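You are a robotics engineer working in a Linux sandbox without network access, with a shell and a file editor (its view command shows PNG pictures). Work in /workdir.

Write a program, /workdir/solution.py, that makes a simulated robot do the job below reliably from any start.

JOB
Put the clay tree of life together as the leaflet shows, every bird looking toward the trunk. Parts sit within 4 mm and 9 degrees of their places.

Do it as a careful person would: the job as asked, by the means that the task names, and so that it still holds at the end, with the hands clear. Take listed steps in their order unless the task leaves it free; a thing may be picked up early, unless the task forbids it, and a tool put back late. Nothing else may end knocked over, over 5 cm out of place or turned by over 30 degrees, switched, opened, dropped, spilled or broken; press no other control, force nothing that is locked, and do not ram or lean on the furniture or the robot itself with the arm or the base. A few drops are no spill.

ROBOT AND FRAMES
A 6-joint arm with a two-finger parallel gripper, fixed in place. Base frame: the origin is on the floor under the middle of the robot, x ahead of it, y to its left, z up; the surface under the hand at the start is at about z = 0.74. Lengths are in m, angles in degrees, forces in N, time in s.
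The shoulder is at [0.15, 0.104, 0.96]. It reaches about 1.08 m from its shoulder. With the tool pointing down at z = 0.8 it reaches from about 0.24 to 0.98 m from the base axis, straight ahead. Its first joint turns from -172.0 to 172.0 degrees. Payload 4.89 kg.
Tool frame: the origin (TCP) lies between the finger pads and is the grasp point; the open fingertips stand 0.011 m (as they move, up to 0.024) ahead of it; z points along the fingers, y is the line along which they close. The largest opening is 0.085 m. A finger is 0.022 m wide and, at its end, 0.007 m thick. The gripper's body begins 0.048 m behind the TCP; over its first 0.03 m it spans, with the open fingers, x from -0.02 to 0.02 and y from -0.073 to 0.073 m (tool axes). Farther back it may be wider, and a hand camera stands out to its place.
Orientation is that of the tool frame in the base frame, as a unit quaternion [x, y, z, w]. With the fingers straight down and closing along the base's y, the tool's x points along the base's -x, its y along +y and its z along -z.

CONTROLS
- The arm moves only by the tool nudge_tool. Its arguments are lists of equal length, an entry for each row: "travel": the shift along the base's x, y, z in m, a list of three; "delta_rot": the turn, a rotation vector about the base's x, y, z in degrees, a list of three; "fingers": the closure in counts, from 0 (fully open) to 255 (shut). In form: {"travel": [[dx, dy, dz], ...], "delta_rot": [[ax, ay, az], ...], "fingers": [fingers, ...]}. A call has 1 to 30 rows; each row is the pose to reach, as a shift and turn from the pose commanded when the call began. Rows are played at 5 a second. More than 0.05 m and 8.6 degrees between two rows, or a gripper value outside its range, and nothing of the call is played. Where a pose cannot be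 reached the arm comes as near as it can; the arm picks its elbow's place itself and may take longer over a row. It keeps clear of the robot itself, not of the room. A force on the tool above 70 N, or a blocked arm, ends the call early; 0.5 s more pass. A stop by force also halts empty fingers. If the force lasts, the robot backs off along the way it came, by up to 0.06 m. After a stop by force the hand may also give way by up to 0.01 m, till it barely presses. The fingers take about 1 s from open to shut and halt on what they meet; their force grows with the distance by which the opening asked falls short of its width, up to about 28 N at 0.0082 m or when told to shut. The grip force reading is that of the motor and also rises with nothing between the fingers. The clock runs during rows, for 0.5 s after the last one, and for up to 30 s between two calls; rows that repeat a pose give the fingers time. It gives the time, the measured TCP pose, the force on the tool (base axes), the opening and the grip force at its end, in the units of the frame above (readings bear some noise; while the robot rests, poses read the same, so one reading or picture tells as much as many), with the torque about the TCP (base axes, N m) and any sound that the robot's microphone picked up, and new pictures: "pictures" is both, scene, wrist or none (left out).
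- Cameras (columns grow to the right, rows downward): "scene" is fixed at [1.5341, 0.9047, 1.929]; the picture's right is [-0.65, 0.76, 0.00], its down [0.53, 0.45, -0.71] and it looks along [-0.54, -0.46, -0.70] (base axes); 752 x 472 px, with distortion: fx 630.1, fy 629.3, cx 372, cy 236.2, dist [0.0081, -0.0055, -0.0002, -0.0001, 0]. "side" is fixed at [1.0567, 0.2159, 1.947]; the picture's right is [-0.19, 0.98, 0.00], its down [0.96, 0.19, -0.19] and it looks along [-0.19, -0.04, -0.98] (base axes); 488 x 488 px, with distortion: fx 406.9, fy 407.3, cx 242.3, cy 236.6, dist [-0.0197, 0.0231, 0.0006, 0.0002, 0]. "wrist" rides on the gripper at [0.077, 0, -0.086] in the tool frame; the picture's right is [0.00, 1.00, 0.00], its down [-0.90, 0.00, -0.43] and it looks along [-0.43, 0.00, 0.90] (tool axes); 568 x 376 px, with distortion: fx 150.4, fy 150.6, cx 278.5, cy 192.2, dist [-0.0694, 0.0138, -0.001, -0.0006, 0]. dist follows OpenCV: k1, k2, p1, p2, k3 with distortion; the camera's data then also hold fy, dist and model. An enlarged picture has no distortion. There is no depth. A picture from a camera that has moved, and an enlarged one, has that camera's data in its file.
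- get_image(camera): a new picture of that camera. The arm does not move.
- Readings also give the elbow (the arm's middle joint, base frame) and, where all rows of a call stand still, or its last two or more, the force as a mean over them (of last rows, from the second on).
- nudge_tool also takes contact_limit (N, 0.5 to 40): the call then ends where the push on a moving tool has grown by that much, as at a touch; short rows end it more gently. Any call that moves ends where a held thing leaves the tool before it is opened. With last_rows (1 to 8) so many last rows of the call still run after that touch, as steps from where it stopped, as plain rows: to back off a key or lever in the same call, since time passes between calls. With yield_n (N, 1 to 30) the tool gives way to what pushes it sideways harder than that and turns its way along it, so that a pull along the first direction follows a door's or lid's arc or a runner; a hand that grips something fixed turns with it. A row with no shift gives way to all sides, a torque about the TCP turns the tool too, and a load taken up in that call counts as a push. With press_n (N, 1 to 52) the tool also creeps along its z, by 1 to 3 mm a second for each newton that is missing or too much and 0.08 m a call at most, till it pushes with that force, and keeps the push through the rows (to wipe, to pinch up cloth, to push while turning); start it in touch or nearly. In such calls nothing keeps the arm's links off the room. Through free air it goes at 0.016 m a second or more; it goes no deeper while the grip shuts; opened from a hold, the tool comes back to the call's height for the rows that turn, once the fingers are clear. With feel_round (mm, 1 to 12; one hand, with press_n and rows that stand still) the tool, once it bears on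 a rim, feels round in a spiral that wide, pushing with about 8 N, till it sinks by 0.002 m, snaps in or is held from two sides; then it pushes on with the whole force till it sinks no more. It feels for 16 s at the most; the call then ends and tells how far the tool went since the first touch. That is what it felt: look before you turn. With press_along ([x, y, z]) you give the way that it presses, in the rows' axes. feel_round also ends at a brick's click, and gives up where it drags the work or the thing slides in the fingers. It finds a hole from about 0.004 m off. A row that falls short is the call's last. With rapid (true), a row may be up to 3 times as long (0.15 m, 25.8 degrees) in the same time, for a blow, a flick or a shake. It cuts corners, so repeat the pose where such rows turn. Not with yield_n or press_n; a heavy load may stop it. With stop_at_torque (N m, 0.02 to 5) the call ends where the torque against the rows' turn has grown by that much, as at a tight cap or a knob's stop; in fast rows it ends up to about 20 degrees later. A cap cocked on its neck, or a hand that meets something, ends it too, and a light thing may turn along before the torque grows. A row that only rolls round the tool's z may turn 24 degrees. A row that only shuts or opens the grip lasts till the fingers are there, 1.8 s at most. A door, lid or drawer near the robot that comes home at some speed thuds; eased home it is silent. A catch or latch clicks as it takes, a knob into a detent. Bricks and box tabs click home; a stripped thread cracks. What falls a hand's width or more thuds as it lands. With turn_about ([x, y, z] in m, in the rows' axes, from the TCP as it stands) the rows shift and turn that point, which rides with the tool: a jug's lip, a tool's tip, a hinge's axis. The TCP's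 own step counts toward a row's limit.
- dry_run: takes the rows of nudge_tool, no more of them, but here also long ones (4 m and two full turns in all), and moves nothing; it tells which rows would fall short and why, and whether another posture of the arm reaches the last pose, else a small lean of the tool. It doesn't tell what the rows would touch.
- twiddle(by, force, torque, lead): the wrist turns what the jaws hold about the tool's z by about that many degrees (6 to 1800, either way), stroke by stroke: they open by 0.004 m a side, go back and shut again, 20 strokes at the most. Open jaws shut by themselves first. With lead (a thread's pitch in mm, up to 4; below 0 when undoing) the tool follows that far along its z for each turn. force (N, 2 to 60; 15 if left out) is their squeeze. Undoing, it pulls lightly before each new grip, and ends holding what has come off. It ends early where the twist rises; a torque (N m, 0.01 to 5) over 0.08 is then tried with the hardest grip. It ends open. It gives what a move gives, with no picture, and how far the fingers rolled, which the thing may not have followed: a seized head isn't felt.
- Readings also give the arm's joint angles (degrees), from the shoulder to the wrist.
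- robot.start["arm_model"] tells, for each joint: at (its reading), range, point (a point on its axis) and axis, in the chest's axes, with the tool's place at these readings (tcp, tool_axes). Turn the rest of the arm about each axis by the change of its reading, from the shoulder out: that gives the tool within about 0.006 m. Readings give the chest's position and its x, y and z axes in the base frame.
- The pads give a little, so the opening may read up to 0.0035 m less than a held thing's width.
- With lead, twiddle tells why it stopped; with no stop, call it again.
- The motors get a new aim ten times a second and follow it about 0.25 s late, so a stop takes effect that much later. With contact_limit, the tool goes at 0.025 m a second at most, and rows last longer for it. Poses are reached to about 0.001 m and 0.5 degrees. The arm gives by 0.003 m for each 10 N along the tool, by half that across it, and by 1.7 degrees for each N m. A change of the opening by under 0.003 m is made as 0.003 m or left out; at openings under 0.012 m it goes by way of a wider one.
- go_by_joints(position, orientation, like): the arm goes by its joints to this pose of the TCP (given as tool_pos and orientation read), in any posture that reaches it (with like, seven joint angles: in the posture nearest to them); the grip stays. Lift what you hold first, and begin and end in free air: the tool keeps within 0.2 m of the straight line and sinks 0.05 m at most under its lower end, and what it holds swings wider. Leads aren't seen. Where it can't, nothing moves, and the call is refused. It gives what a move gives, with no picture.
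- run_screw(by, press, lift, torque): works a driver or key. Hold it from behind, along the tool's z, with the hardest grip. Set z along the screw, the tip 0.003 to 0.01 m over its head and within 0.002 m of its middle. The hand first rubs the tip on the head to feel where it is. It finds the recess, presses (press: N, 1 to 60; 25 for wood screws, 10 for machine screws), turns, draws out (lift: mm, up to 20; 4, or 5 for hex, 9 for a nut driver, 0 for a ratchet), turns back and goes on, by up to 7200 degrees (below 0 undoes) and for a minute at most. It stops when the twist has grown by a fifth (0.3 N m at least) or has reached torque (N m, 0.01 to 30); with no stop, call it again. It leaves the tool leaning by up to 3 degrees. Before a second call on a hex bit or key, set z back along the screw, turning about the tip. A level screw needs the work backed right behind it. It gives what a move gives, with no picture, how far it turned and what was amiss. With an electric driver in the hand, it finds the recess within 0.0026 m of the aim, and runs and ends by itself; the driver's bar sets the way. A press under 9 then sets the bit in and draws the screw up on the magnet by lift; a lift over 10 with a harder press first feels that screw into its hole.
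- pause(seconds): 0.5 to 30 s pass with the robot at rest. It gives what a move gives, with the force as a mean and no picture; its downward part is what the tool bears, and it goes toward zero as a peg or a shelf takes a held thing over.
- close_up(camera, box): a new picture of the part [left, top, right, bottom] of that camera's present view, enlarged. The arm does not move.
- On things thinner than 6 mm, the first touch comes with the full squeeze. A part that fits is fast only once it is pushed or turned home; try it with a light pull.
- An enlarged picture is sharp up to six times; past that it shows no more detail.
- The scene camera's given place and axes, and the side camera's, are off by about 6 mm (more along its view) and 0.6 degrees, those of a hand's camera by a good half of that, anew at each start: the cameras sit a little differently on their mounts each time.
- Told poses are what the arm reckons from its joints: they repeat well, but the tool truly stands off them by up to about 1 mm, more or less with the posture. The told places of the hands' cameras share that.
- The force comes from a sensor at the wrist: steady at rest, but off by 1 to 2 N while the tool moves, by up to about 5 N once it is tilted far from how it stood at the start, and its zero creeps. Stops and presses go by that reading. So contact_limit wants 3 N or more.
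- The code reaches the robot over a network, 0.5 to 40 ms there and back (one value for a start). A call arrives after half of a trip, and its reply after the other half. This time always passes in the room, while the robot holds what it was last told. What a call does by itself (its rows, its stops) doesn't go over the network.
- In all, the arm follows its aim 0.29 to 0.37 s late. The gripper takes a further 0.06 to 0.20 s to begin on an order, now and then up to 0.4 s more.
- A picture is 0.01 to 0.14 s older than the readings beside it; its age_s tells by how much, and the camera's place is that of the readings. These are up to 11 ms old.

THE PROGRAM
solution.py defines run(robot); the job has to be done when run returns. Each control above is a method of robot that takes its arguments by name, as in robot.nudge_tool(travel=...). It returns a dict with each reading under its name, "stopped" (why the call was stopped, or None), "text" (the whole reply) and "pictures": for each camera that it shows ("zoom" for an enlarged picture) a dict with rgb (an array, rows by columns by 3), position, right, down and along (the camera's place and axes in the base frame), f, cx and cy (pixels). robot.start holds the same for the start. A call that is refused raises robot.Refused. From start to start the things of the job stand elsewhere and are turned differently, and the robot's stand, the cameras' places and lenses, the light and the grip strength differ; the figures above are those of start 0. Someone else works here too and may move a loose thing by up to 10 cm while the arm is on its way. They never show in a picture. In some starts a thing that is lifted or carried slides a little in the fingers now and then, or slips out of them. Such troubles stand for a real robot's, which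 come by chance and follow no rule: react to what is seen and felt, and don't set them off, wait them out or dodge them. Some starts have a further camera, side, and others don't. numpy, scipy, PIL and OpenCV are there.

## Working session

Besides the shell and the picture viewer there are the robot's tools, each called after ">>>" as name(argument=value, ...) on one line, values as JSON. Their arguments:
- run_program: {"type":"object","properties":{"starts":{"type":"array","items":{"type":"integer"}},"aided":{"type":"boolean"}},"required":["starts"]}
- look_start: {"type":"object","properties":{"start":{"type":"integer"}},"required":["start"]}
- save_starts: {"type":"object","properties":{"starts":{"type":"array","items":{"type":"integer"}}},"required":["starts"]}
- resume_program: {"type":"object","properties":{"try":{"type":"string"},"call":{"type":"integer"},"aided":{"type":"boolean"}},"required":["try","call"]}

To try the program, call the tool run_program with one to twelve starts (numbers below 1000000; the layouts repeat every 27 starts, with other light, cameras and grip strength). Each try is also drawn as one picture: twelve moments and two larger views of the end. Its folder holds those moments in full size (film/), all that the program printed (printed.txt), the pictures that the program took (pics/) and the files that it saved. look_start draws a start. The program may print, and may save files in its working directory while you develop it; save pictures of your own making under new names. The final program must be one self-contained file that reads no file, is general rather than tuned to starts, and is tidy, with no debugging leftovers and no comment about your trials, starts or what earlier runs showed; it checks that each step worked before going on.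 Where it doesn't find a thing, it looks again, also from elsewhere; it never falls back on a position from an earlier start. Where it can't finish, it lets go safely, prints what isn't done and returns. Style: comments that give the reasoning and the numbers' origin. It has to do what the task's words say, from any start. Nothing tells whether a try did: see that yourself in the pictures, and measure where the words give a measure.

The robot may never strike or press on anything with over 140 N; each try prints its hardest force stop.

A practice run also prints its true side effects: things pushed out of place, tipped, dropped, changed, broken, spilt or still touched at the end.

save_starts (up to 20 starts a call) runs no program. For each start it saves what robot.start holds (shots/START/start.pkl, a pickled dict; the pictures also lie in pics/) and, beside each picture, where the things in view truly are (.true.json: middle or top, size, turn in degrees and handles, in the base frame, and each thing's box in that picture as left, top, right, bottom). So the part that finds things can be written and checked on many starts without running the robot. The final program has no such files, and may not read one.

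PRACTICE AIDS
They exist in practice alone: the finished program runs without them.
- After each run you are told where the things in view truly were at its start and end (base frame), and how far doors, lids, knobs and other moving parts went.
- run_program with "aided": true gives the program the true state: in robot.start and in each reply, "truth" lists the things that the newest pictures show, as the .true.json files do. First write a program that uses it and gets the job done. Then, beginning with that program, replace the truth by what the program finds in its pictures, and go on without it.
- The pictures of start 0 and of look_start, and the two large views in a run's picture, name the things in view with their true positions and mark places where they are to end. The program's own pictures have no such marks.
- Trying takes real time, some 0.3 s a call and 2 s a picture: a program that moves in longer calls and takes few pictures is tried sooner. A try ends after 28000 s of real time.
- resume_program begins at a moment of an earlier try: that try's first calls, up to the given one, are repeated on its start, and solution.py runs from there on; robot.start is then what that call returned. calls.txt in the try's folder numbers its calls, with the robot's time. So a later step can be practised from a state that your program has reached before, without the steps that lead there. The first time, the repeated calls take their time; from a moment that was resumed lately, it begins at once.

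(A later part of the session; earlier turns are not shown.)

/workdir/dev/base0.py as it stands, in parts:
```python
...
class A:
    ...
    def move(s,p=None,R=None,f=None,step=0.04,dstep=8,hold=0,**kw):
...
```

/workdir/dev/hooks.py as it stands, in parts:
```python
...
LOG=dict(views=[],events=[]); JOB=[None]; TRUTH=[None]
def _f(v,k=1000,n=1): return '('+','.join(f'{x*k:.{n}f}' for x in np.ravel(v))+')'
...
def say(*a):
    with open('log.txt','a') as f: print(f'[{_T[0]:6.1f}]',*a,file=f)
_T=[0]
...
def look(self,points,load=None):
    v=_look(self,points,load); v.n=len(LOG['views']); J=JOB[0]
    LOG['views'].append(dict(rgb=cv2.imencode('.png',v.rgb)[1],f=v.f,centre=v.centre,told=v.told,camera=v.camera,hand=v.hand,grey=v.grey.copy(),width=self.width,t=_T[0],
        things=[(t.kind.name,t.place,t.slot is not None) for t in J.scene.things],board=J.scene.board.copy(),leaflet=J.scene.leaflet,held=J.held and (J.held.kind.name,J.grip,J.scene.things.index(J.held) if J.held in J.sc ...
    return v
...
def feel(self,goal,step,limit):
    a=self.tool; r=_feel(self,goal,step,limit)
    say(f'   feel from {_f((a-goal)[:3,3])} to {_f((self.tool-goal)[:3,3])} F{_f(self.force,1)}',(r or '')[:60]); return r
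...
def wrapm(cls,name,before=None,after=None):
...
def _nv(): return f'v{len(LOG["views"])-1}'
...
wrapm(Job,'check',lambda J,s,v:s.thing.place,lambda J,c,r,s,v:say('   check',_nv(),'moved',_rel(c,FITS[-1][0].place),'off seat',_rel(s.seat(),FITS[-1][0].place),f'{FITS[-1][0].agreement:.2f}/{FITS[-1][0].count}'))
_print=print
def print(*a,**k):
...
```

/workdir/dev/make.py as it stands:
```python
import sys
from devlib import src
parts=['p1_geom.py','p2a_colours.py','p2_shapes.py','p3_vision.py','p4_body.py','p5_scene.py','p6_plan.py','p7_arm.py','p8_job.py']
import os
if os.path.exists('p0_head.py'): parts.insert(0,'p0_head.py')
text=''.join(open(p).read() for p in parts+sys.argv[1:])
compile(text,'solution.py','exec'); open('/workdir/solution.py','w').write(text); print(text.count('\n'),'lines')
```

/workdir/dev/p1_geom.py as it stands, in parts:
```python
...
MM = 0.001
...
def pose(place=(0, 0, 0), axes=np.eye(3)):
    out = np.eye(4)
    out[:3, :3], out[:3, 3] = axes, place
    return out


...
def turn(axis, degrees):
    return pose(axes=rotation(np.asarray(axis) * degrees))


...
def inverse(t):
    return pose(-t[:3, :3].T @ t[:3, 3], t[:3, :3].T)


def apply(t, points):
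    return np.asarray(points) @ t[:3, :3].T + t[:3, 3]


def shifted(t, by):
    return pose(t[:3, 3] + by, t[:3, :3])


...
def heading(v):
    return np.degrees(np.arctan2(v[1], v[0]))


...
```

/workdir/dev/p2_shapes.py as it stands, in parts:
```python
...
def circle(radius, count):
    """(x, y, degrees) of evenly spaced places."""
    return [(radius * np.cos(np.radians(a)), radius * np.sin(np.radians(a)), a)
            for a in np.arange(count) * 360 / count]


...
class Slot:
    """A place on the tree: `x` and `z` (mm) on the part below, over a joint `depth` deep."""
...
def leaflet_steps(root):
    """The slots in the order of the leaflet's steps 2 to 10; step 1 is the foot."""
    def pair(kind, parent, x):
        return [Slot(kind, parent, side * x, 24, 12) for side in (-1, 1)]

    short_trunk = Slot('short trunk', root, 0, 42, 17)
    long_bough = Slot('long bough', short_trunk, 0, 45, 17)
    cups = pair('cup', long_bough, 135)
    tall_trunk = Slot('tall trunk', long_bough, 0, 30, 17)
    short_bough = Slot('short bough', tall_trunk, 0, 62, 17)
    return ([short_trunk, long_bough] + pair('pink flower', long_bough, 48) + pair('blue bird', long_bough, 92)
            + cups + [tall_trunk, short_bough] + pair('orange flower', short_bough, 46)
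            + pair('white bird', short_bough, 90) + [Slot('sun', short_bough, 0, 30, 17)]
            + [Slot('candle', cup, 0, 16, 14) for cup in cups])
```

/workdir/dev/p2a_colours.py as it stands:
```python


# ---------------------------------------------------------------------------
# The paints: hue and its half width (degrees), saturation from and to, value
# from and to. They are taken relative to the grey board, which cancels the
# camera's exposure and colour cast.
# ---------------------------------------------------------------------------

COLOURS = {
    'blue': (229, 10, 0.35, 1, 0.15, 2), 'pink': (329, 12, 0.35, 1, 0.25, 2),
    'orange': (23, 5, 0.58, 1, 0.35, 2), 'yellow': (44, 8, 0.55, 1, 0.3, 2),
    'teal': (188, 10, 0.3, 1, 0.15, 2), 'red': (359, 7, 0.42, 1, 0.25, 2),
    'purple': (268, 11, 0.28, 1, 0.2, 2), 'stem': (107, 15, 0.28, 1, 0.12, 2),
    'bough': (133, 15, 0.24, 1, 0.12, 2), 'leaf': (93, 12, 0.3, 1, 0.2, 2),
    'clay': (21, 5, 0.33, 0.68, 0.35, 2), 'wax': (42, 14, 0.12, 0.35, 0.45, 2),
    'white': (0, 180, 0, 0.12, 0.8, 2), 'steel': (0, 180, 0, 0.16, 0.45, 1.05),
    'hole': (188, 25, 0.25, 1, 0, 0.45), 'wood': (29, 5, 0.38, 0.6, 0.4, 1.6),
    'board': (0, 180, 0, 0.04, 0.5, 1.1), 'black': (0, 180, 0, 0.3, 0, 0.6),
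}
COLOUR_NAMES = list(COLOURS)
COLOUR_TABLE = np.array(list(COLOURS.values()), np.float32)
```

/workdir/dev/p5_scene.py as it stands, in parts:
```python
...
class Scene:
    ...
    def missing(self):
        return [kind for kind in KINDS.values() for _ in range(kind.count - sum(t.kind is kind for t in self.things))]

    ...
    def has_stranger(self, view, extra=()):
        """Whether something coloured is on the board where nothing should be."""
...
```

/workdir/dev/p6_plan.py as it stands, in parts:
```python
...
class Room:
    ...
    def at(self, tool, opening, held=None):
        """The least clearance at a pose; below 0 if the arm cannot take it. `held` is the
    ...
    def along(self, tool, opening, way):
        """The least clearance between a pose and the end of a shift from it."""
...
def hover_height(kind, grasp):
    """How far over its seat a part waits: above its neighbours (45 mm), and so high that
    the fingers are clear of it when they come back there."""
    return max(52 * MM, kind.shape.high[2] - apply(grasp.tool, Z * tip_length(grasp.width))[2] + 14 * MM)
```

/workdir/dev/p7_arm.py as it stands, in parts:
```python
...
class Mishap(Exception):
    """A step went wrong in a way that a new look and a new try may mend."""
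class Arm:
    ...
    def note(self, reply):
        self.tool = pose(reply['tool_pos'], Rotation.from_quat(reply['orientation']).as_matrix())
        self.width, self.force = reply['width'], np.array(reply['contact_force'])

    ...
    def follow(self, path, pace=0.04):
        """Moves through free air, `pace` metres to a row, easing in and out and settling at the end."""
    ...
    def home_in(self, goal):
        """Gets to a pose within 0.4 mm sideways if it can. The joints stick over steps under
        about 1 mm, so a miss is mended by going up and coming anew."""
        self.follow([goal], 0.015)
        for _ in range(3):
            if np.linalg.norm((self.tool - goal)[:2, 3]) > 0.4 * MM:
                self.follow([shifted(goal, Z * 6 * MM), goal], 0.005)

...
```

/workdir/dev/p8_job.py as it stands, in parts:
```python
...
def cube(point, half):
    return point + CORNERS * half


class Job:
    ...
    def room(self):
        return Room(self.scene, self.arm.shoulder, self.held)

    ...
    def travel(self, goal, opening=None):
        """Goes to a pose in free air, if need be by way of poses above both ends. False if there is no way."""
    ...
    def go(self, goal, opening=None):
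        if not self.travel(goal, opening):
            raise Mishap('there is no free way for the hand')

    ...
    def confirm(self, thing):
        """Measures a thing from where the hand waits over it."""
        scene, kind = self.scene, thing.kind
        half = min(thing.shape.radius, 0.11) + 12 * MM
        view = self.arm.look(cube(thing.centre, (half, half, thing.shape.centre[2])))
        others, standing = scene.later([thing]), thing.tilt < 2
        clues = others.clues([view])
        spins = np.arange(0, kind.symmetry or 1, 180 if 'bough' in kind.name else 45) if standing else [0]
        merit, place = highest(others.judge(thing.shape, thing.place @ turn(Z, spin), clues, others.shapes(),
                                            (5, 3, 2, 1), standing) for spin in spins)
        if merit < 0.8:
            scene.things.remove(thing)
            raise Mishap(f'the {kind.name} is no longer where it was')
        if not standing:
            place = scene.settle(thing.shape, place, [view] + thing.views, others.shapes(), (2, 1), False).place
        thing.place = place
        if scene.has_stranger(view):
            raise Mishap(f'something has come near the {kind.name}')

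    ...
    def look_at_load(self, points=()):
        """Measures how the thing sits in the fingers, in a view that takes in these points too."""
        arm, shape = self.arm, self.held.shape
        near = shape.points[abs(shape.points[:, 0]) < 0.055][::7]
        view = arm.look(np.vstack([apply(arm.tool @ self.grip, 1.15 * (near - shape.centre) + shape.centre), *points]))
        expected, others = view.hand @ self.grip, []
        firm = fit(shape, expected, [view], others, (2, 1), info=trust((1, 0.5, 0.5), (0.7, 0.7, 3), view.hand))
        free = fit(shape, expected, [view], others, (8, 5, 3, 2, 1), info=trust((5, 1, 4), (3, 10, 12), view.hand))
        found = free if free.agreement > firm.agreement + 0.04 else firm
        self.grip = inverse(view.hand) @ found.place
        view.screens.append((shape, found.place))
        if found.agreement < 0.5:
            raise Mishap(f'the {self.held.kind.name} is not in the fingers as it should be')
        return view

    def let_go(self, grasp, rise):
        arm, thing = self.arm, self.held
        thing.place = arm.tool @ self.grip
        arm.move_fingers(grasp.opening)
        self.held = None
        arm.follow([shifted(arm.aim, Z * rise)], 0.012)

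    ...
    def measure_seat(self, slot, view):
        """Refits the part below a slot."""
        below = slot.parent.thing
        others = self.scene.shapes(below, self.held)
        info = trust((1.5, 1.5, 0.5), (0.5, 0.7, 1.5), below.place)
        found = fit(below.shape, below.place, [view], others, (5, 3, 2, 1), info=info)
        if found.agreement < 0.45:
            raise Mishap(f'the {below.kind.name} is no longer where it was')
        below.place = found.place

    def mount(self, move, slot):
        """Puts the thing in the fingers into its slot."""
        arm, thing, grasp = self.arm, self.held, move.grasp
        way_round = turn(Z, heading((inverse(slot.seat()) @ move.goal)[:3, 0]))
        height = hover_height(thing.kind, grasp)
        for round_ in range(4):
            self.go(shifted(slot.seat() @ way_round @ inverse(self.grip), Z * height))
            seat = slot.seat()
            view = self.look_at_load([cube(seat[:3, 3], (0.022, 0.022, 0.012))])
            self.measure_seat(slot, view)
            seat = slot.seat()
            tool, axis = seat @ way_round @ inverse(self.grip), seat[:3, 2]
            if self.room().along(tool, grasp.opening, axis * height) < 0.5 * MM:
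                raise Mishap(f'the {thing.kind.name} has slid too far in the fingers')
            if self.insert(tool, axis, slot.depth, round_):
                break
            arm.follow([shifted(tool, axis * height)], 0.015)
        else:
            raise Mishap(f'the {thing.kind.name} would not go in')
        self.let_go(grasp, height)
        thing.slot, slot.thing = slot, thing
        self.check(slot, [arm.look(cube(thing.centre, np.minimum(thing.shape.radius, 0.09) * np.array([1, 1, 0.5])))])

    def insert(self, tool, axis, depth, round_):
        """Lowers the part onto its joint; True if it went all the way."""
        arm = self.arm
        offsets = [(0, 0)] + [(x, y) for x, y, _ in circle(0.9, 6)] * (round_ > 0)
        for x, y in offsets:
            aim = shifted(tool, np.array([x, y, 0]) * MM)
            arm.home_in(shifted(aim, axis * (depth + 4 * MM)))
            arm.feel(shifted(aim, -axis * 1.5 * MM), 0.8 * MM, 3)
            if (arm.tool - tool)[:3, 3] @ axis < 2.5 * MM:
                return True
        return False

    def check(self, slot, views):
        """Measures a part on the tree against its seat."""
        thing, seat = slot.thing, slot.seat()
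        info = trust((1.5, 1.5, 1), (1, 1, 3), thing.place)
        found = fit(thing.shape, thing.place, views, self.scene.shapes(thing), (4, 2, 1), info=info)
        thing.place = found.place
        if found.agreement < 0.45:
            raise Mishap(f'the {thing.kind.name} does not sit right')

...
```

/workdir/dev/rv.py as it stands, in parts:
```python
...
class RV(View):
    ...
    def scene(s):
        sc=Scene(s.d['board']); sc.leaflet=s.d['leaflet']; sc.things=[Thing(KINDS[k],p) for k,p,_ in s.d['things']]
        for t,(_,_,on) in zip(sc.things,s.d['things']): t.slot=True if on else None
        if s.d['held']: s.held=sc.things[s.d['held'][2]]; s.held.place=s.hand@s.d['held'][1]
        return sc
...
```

View /tmp/m.png

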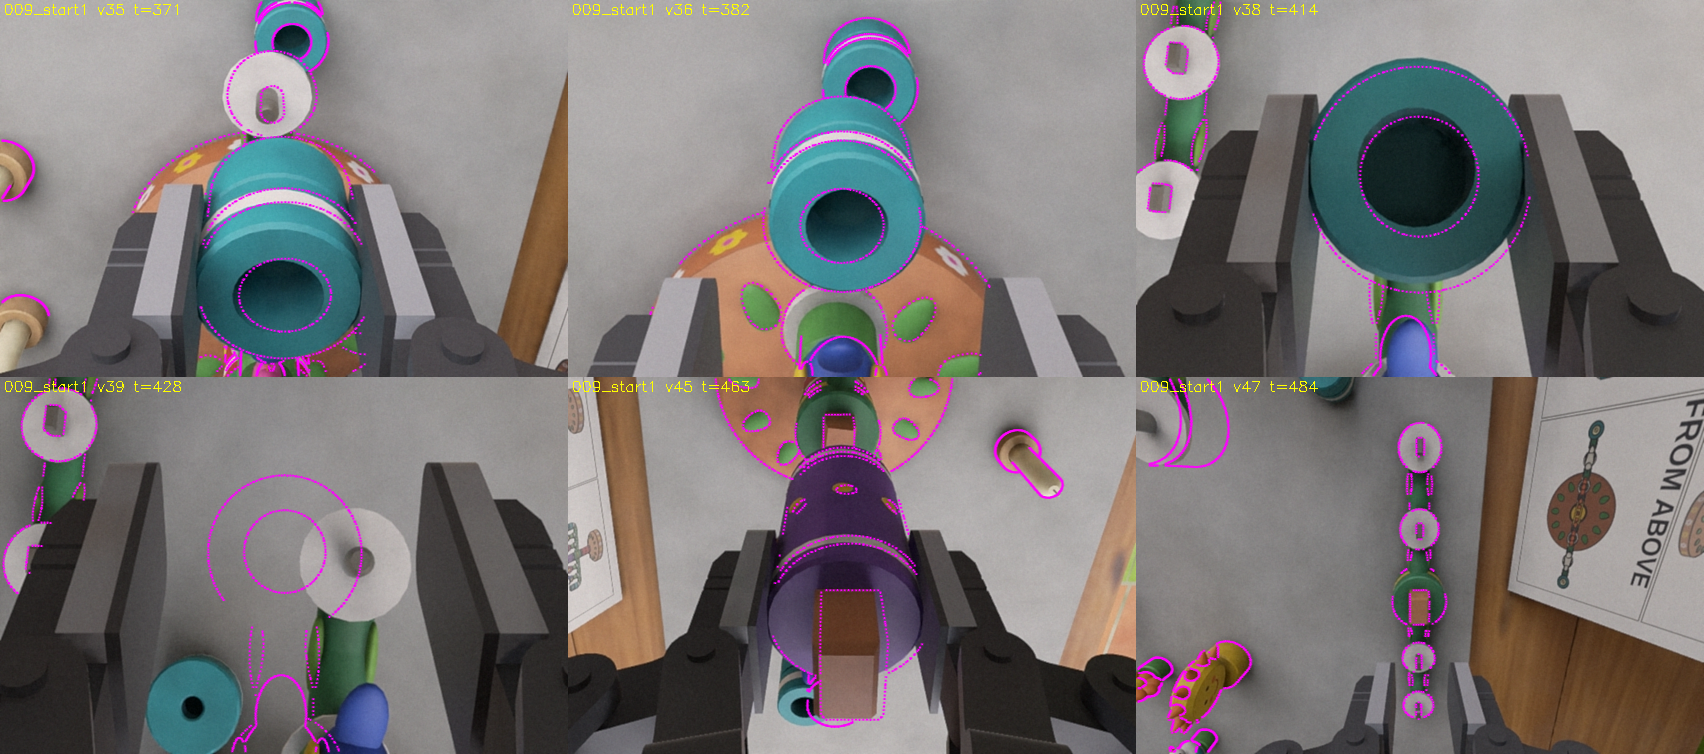

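```bash
cd /workdir/dev; export OMP_NUM_THREADS=1
python - <<'EOF'
s=open('p8_job.py').read()
old=s[s.index("    def mount(self, move, slot):"):s.index("    def check(self, slot, views):")]
new='''    def mount(self, move, slot):
        """Puts the thing in the fingers into its slot."""
        arm, thing, grasp = self.arm, self.held, move.grasp
        way_round = turn(Z, heading((inverse(slot.seat()) @ move.goal)[:3, 0]))
        height = hover_height(thing.kind, grasp)
        for x, y, _ in [(0, 0, 0)] * 2 + circle(0.9, 6):
            seat = slot.seat()
            tool = seat @ way_round @ inverse(self.grip)
            # A pitched hand waits back along its fingers, or the part would hide its seat.
            if not (grasp.pitch > 0 and self.travel(shifted(tool, tool[:3, 2] * height / tool[2, 2]))):
                self.go(shifted(tool, Z * height))
            view = self.look_at_load([cube(seat[:3, 3], (0.022, 0.022, 0.012))])
            self.measure_seat(slot, view)
            seat = slot.seat()
            tool, axis = shifted(seat @ way_round @ inverse(self.grip), np.array([x, y, 0]) * MM), seat[:3, 2]
            if self.room().along(tool, grasp.opening, axis * height) < 0.5 * MM:
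                raise Mishap(f'the {thing.kind.name} has slid too far in the fingers')
            arm.follow([shifted(tool, axis * height)], 0.015)
            if self.insert(tool, axis, slot):
                break
            arm.follow([shifted(tool, axis * height)], 0.015)
        else:
            raise Mishap(f'the {thing.kind.name} would not go in')
        self.let_go(grasp, height)
        thing.slot, slot.thing = slot, thing
        self.check(slot, [arm.look(cube(thing.centre, np.minimum(thing.shape.radius, 0.09) * np.array([1, 1, 0.5])))])

    def insert(self, tool, axis, slot):
        """Lowers the part onto its joint; True if it went all the way."""
        arm = self.arm
        lever = np.linalg.norm((slot.seat() - self.root.thing.place)[:2, 3])
        arm.home_in(shifted(tool, axis * (slot.depth + 2 * MM)))
        arm.feel(shifted(tool, -axis * 1.0 * MM), 0.8 * MM, np.interp(lever, (0.05, 0.135), (8, 4)))
        return (arm.tool - tool)[:3, 3] @ axis < 2.5 * MM

'''
s=s.replace(old,new)
s=s.replace("""        if found.agreement < 0.45:
            raise Mishap(f'the {thing.kind.name} does not sit right')""","""        if found.agreement < 0.45:
            slot.thing = None
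            self.scene.things.remove(thing)
            raise Mishap(f'the {thing.kind.name} does not sit right')""")
s=s.replace("if scene.has_stranger(view):\n            raise Mishap(f'something has come near","if scene.missing() and scene.has_stranger(view):\n            raise Mishap(f'something has come near")
s=s.replace("if found.agreement < 0.5:","if found.agreement < 0.35:")
s=s.replace("""(5, 3, 2, 1), info=info)
        if found.agreement < 0.45:""","""(5, 3, 2, 1), info=info)
        if found.agreement < 0.35:""")
open('p8_job.py','w').write(s)
s=open('p2_shapes.py').read()
s=s.replace("Slot('candle', cup, 0, 16, 14)","Slot('candle', cup, 0, 15, 15)")
open('p2_shapes.py','w').write(s)
s=open('hooks.py').read()
s=s.replace("width=self.width,t=_T[0],","width=self.width,t=_T[0],tag=TAG[0],force=self.force,tool=self.tool,slot=SLOT[0] and J.steps.index(SLOT[0]),slots=[J.scene.things.index(x.thing) if x.thing in J.scene.things else None for x in J.steps],")
s=s.replace("_T=[0]\n","_T=[0]; TAG=['']; SLOT=[None]\n")
s=s.replace("_print=print","wrapm(Job,'mount',lambda J,m,s:SLOT.__setitem__(0,s),lambda J,c,r,m,s:SLOT.__setitem__(0,None))\n_print=print")
open('hooks.py','w').write(s)
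EOF
cat > hooks_meas.py <<'EOF'

DONE=set()
def ring(J,point,pts,tag,up):
    arm=J.arm; home=arm.aim
    for a in (90,180,270):
        tool=shifted(pose(point)@turn(Z,a)@pose(-point)@home,Z*0)
        if J.room().at(tool,arm.width,J.load)>4*MM and J.travel(tool):
            TAG[0]=f'{tag}{a}'; arm.look(pts(),None); TAG[0]=''
    J.go(home)
_ms=Job.measure_seat
def ms(self,slot,view):
    LOG['views'][view.n]['tag']='seat0'
    _ms(self,slot,view)
    if slot not in DONE and not MISS(self):
        DONE.add(slot); seat=slot.seat(); sh=self.held.shape; near=sh.points[abs(sh.points[:,0])<0.055][::7]
        ring(self,seat[:3,3],lambda:np.vstack([apply(self.arm.tool@self.grip,near),cube(seat[:3,3],(0.022,0.022,0.012))]),'seat',0)
Job.measure_seat=ms
_ck=Job.check
def ck(self,slot,views):
    LOG['views'][views[0].n]['tag']='check0'
    _ck(self,slot,views); t=slot.thing
    if not MISS(self): ring(self,t.place[:3,3],lambda:cube(t.centre,np.minimum(t.shape.radius,0.09)*np.array([1,1,0.5])),'check',0)
Job.check=ck
def MISS(J): return int(J.robot.start['tool_pos'][0]*1e4) in (5467,5603,5602,5466)
_ins=Job.insert; TRIED={}
def ins(self,tool,axis,slot):
    n=TRIED[slot]=TRIED.get(slot,0)+1; i=self.steps.index(slot); seat=slot.seat()
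    miss=MISS(self) and n==1
    if miss:
        d=seat[:3,i%2]*(1.2 if i%4<2 and i in(0,1,8,9) else 2.6)*MM; say('   DELIBERATE',_f(d)); tool=shifted(tool,d)
    r=_ins(self,tool,axis,slot)
    TAG[0]='pre_miss' if miss else f'pre_{r}'; self.arm.look(cube(seat[:3,3]+Z*0.015,(0.06,0.06,0.02)),None); TAG[0]=''
    say('   pre',_nv(),r)
    return r and not miss
Job.insert=ins
EOF
python make.py hooks.py hooks_meas.py
```

```text
1953 lines
```

>>> run_program(starts=[1,9,5,7])

```text
start 1: the program ran to its end; ended at 4658 s after 1888 calls; force stops 0; side effects: none; picture: runs/010_start1/film.png
truly, at the start (base frame, m): tree foot middle [0.635, 0.123, 0.781], turned 89.0 degrees; short trunk piece middle [0.68, 0.292, 0.783], turned -60.0 degrees; long bough middle [0.55, -0.131, 0.775], turned 89.0 degrees; clay flower middle [0.829, 0.028, 0.774], turned -77.0 degrees; clay bird middle [0.791, -0.022, 0.772], turned 97.0 degrees; candle cup middle [0.783, -0.131, 0.767], turned 104.0 degrees; short candle middle [0.76, 0.076, 0.785], turned 89.0 degrees; clay flower middle [0.769, -0.206, 0.774], turned -120.0 degrees; clay bird middle [0.62, -0.219, 0.772], turned 31.0 degrees; candle cup middle [0.632, 0.0, 0.767], turned -78.0 degrees; short candle middle [0.761, 0.166, 0.785], turned 89.0 degrees; tall trunk piece middle [0.609, 0.378, 0.791], turned 168.0 degrees; short bough middle [0.557, 0.349, 0.775], turned 89.0 degrees; clay flower middle [0.784, 0.342, 0.774], turned 125.0 degrees; clay bird middle [0.532, 0.183, 0.772], turned 1.0 degrees; clay flower middle [0.773, 0.413, 0.774], turned 157.0 degrees
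truly, at the end (base frame, m): tree foot middle [0.635, 0.123, 0.781], turned 89.0 degrees; short trunk piece middle [0.636, 0.123, 0.825], turned -91.0 degrees; long bough middle [0.636, 0.123, 0.862], turned 89.0 degrees; clay flower middle [0.635, 0.075, 0.885], turned -92.0 degrees; clay bird middle [0.637, 0.215, 0.883], turned -91.0 degrees; candle cup middle [0.634, -0.012, 0.878], turned 163.0 degrees; short candle middle [0.76, 0.076, 0.785], turned 89.0 degrees; clay flower middle [0.636, 0.17, 0.885], turned -91.0 degrees; clay bird middle [0.635, 0.031, 0.883], turned 90.0 degrees; candle cup middle [0.637, 0.257, 0.878], turned 0.0 degrees; short candle middle [0.761, 0.166, 0.785], turned 89.0 degrees; tall trunk piece middle [0.636, 0.122, 0.908], turned 89.0 degrees; short bough middle [0.636, 0.123, 0.954], turned 89.0 degrees; clay flower middle [0.636, 0.168, 0.977], turned 89.0 degrees; clay bird middle [0.634, 0.033, 0.975], turned 89.0 degrees; clay flower middle [0.635, 0.077, 0.977], turned 89.0 degrees
Placed the short trunk.
Placed the long bough.
Placed the pink flower.
Placed the pink flower.
Placed the blue bird.
Placed the blue bird.
Placed the cup.
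Placed the cup.
Placed the tall trunk.
Placed the short bough.
Placed the orange flower.
Placed the orange flower.
Placed the white bird.
Looking again: the white bird does not sit right.
Looking again: what looked like the white bird is not.
Looking again: what looked like the white bird is not.
Looking again: what looked like the white bird is not.
Looking again: the white bird was not found.
Looking again: the white bird was not found.
Looking again: the white bird was not found.
Looking again: what looked like the white bird is not.
Looking again: the white bird was not found.
Looking again: the white bird was not found.
Looking again: the white bird was not found.
Looking again: what looked like the white bird is not.
Looking again: the white bird was not found.
Looking again: what looked like the white bird is not.
Looking again: the white bird was not found.
Looking again: the white bird was not found.
Looking again: the white bird was not found.
Looking again: the white bird was not found.
Looking again: the white bird was not found.
Looking again: the white bird was not found.
Looking again: the white bird was not found.
Looking again: the white bird was not found.
Looking again: the white bird was not found.
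Looking again: the white bird was not found.
Looking again: the white bird was not found.
Looking again: the white bird was not found.
Looking again: the white bird was not found.
Looking again: the white bird was not found.
Looking again: the white bird was not found.
Looking again: the white bird was not found.
Looking again: the white bird was not found.
Looking again: the white bird was not found.
Looking again: the white bird was not found.
Looking again: the white bird was not found.
Looking again: the white bird was not found.
Looking again: the white bird was not found.
Looking again: the white bird was not found.
Looking again: the white bird was not found.
Looking again: the white bird was not found.
Looking again: the white bird was not found.
Looking again: the white bird was not found.
Looking again: the white bird was not found.
Looking again: the white bird was not found.
Looking again: the white bird was not found.
Looking again: the white bird was not found.
Looking again: the white bird was not found.
Looking again: the white bird was not found.
Not done: too many tries.

start 9: the program ran to its end; ended at 3947 s after 2006 calls; force stops 0; side effects: none; picture: runs/010_start9/film.png
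truly, at the start (base frame, m): tree foot middle [0.635, 0.238, 0.781], turned 91.0 degrees; short trunk piece middle [0.643, 0.113, 0.783], turned 91.0 degrees; long bough middle [0.559, -0.019, 0.775], turned 91.0 degrees; clay flower middle [0.766, 0.076, 0.774], turned -136.0 degrees; clay bird middle [0.755, -0.002, 0.772], turned -31.0 degrees; candle cup middle [0.701, 0.083, 0.767], turned 42.0 degrees; short candle middle [0.761, 0.196, 0.785], turned 91.0 degrees; clay flower middle [0.771, -0.073, 0.774], turned 172.0 degrees; clay bird middle [0.635, -0.091, 0.772], turned 110.0 degrees; candle cup middle [0.739, 0.525, 0.767], turned 89.0 degrees; short candle middle [0.759, 0.286, 0.785], turned 91.0 degrees; tall trunk piece middle [0.533, 0.198, 0.791], turned -96.0 degrees; short bough middle [0.547, 0.461, 0.775], turned 91.0 degrees; clay flower middle [0.815, 0.167, 0.774], turned -66.0 degrees; clay bird middle [0.749, 0.578, 0.772], turned -38.0 degrees; clay flower middle [0.621, 0.542, 0.774], turned 80.0 degrees
truly, at the end (base frame, m): tree foot middle [0.635, 0.238, 0.781], turned 91.0 degrees; short trunk piece middle [0.635, 0.238, 0.825], turned 91.0 degrees; long bough middle [0.635, 0.239, 0.862], turned 91.0 degrees; clay flower middle [0.636, 0.191, 0.885], turned -88.0 degrees; clay bird middle [0.633, 0.331, 0.883], turned -93.0 degrees; candle cup middle [0.629, 0.369, 0.885], turned 134.0 degrees; short candle middle [0.761, 0.196, 0.785], turned 91.0 degrees; clay flower middle [0.634, 0.286, 0.885], turned 91.0 degrees; clay bird middle [0.637, 0.147, 0.883], turned 91.0 degrees; candle cup middle [0.637, 0.104, 0.878], turned -1.0 degrees; short candle middle [0.759, 0.286, 0.785], turned 91.0 degrees; tall trunk piece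 middle [0.533, 0.198, 0.791], turned -96.0 degrees; short bough middle [0.547, 0.461, 0.775], turned 91.0 degrees; clay flower middle [0.815, 0.167, 0.774], turned -66.0 degrees; clay bird middle [0.749, 0.578, 0.772], turned -38.0 degrees; clay flower middle [0.621, 0.542, 0.774], turned 80.0 degrees
Placed the short trunk.
Placed the long bough.
Placed the pink flower.
Placed the pink flower.
Placed the blue bird.
Placed the blue bird.
Placed the cup.
Looking again: the cup does not sit right.
Looking again: what looked like the cup is not.
Looking again: what looked like the cup is not.
Looking again: the cup was not found.
Looking again: what looked like the cup is not.
Looking again: the cup was not found.
Looking again: the cup was not found.
Looking again: the cup was not found.
Looking again: the cup was not found.
Looking again: what looked like the cup is not.
Looking again: the cup was not found.
Looking again: the cup was not found.
Looking again: the cup was not found.
Looking again: the cup was not found.
Looking again: the cup was not found.
Looking again: the cup was not found.
Looking again: the cup was not found.
Looking again: the cup was not found.
Looking again: the cup was not found.
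Looking again: the cup was not found.
Looking again: the cup was not found.
Looking again: the cup was not found.
Looking again: the cup was not found.
Looking again: the cup was not found.
Looking again: the cup was not found.
Looking again: the cup was not found.
Looking again: the cup was not found.
Looking again: the cup was not found.
Looking again: the cup was not found.
Looking again: the cup was not found.
Looking again: the cup was not found.
Looking again: the cup was not found.
Looking again: the cup was not found.
Looking again: the cup was not found.
Looking again: the cup was not found.
Looking again: the cup was not found.
Looking again: the cup was not found.
Looking again: the cup was not found.
Looking again: the cup was not found.
Looking again: the cup was not found.
Looking again: the cup was not found.
Looking again: the cup was not found.
Looking again: the cup was not found.
Looking again: the cup was not found.
Looking again: the cup was not found.
Looking again: the cup was not found.
Looking again: the cup was not found.
Looking again: the cup was not found.
Looking again: the cup was not found.
Looking again: the cup was not found.
Looking again: the cup was not found.
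Not done: too many tries.

start 5: the program ran to its end; ended at 1005 s after 419 calls; force stops 0; side effects: tl cup1 is still touched; picture: runs/010_start5/film.png
truly, at the start (base frame, m): tree foot middle [0.692, 0.237, 0.781], turned 91.0 degrees; short trunk piece middle [0.726, -0.012, 0.783], turned 78.0 degrees; long bough middle [0.612, -0.019, 0.775], turned 91.0 degrees; clay flower middle [0.867, 0.02, 0.774], turned -45.0 degrees; clay bird middle [0.795, -0.027, 0.772], turned 55.0 degrees; candle cup middle [0.861, -0.074, 0.767], turned -55.0 degrees; short candle middle [0.817, 0.193, 0.785], turned 91.0 degrees; clay flower middle [0.676, -0.048, 0.774], turned 81.0 degrees; clay bird middle [0.683, -0.099, 0.772], turned 151.0 degrees; candle cup middle [0.84, 0.103, 0.767], turned 171.0 degrees; short candle middle [0.816, 0.283, 0.785], turned 91.0 degrees; tall trunk piece middle [0.796, 0.584, 0.791], turned 62.0 degrees; short bough middle [0.608, 0.461, 0.775], turned 91.0 degrees; clay flower middle [0.873, 0.212, 0.774], turned -39.0 degrees; clay bird middle [0.713, 0.422, 0.772], turned 145.0 degrees; clay flower middle [0.882, 0.309, 0.774], turned -96.0 degrees
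truly, at the end (base frame, m): tree foot middle [0.692, 0.237, 0.781], turned 91.0 degrees; short trunk piece middle [0.692, 0.237, 0.825], turned 90.0 degrees; long bough middle [0.692, 0.237, 0.863], turned 88.0 degrees; clay flower middle [0.69, 0.189, 0.885], turned -92.0 degrees; clay bird middle [0.688, 0.145, 0.883], turned 88.0 degrees; candle cup middle [0.687, 0.102, 0.878], turned 5.0 degrees; short candle middle [0.817, 0.193, 0.785], turned 91.0 degrees; clay flower middle [0.694, 0.285, 0.886], turned 88.0 degrees; clay bird middle [0.695, 0.329, 0.883], turned -93.0 degrees; candle cup middle [0.689, 0.37, 0.93], turned -32.0 degrees; short candle middle [0.816, 0.283, 0.785], turned 91.0 degrees; tall trunk piece middle [0.796, 0.584, 0.791], turned 62.0 degrees; short bough middle [0.608, 0.461, 0.775], turned 91.0 degrees; clay flower middle [0.873, 0.212, 0.774], turned -39.0 degrees; clay bird middle [0.713, 0.422, 0.772], turned 145.0 degrees; clay flower middle [0.882, 0.309, 0.774], turned -96.0 degrees
Placed the short trunk.
Placed the long bough.
Placed the pink flower.
Placed the pink flower.
Looking again: the blue bird does not sit right.
Placed the blue bird.
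Looking again: the blue bird does not sit right.
Placed the blue bird.
Placed the cup.
Looking again: the cup does not sit right.
Looking again: the long bough is no longer where it was.
Not done: holding.

start 7: the program ran to its end; ended at 1399 s after 558 calls; force stops 0; side effects: none; picture: runs/010_start7/film.png
truly, at the start (base frame, m): tree foot middle [0.635, 0.13, 0.781], turned 89.0 degrees; short trunk piece middle [0.711, -0.133, 0.783], turned 5.0 degrees; long bough middle [0.548, -0.123, 0.775], turned 89.0 degrees; clay flower middle [0.598, -0.091, 0.774], turned 1.0 degrees; clay bird middle [0.804, -0.155, 0.772], turned 127.0 degrees; candle cup middle [0.799, 0.058, 0.767], turned -148.0 degrees; short candle middle [0.759, 0.083, 0.785], turned 89.0 degrees; clay flower middle [0.594, -0.185, 0.774], turned -180.0 degrees; clay bird middle [0.648, -0.195, 0.772], turned 105.0 degrees; candle cup middle [0.795, 0.268, 0.767], turned 113.0 degrees; short candle middle [0.761, 0.173, 0.785], turned 89.0 degrees; tall trunk piece middle [0.816, 0.155, 0.791], turned -23.0 degrees; short bough middle [0.558, 0.357, 0.775], turned 89.0 degrees; clay flower middle [0.515, 0.237, 0.774], turned 91.0 degrees; clay bird middle [0.525, 0.118, 0.772], turned -85.0 degrees; clay flower middle [0.732, 0.44, 0.774], turned 177.0 degrees
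truly, at the end (base frame, m): tree foot middle [0.635, 0.13, 0.781], turned 89.0 degrees; short trunk piece middle [0.635, 0.131, 0.825], turned 89.0 degrees; long bough middle [0.635, 0.131, 0.862], turned 88.0 degrees; clay flower middle [0.637, 0.179, 0.885], turned 88.0 degrees; clay bird middle [0.593, 0.06, 0.764], turned 61.0 degrees; candle cup middle [0.64, 0.266, 0.878], turned -58.0 degrees; short candle middle [0.63, -0.004, 0.911], turned 19.0 degrees; clay flower middle [0.633, 0.083, 0.885], turned -93.0 degrees; clay bird middle [0.639, 0.223, 0.883], turned -92.0 degrees; candle cup middle [0.63, -0.004, 0.878], turned -175.0 degrees; short candle middle [0.64, 0.266, 0.911], turned -155.0 degrees; tall trunk piece middle [0.635, 0.131, 0.908], turned -92.0 degrees; short bough middle [0.635, 0.131, 0.954], turned 87.0 degrees; clay flower middle [0.637, 0.177, 0.977], turned 88.0 degrees; clay bird middle [0.639, 0.221, 0.975], turned -93.0 degrees; clay flower middle [0.632, 0.085, 0.977], turned 88.0 degrees
Placed the short trunk.
Placed the long bough.
Placed the pink flower.
Placed the pink flower.
Placed the blue bird.
Placed the blue bird.
Placed the cup.
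Placed the cup.
Placed the tall trunk.
Placed the short bough.
Placed the orange flower.
Placed the orange flower.
Placed the white bird.
Placed the white bird.
Placed the sun.
Placed the candle.
Placed the candle.
```

```bash
cd /workdir; ls; ls dev runs; wc -l dev/p*.py dev/hooks*.py
```

```text
dev
mont.py
pics
runs
shots
show_true.py
solution.py
start0
dev:
base0.py
base1.py
boards.pkl
colours0.py
core.py
devlib.py
ex1.py
ex2.py
ex3.py
ex4.py
ex5.py
foot1.pkl
hooks.py
hooks_meas.py
ik_test.py
m1.py
m2.py
m3.py
m4.py
m5.py
m6.py
m7.py
make.py
measure.py
p1_geom.py
p2_shapes.py
p2a_colours.py
p3_vision.py
p4_body.py
p5_scene.py
p6_plan.py
p7_arm.py
p8_job.py
rv.py
sa.pkl
sb.pkl
shapes1.pkl
shapes2.pkl
sheet.py
t_detect.py
t_false.py
t_plan.py
t_scenes.py
t_why.py

runs:
002_start0
003_start0
004_start1
005_start1
006_start0
006_start10
006_start11
006_start12
006_start13
006_start2
006_start3
006_start4
006_start8
006_start9
007_start1
007_start13
007_start6
008_start12
009_start1
009_start6
010_start1
010_start5
010_start7
010_start9
  208 dev/p1_geom.py
  166 dev/p2_shapes.py
   21 dev/p2a_colours.py
  275 dev/p3_vision.py
   86 dev/p4_body.py
  320 dev/p5_scene.py
  289 dev/p6_plan.py
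   96 dev/p7_arm.py
  378 dev/p8_job.py
   79 dev/hooks.py
   35 dev/hooks_meas.py
 1953 total
```

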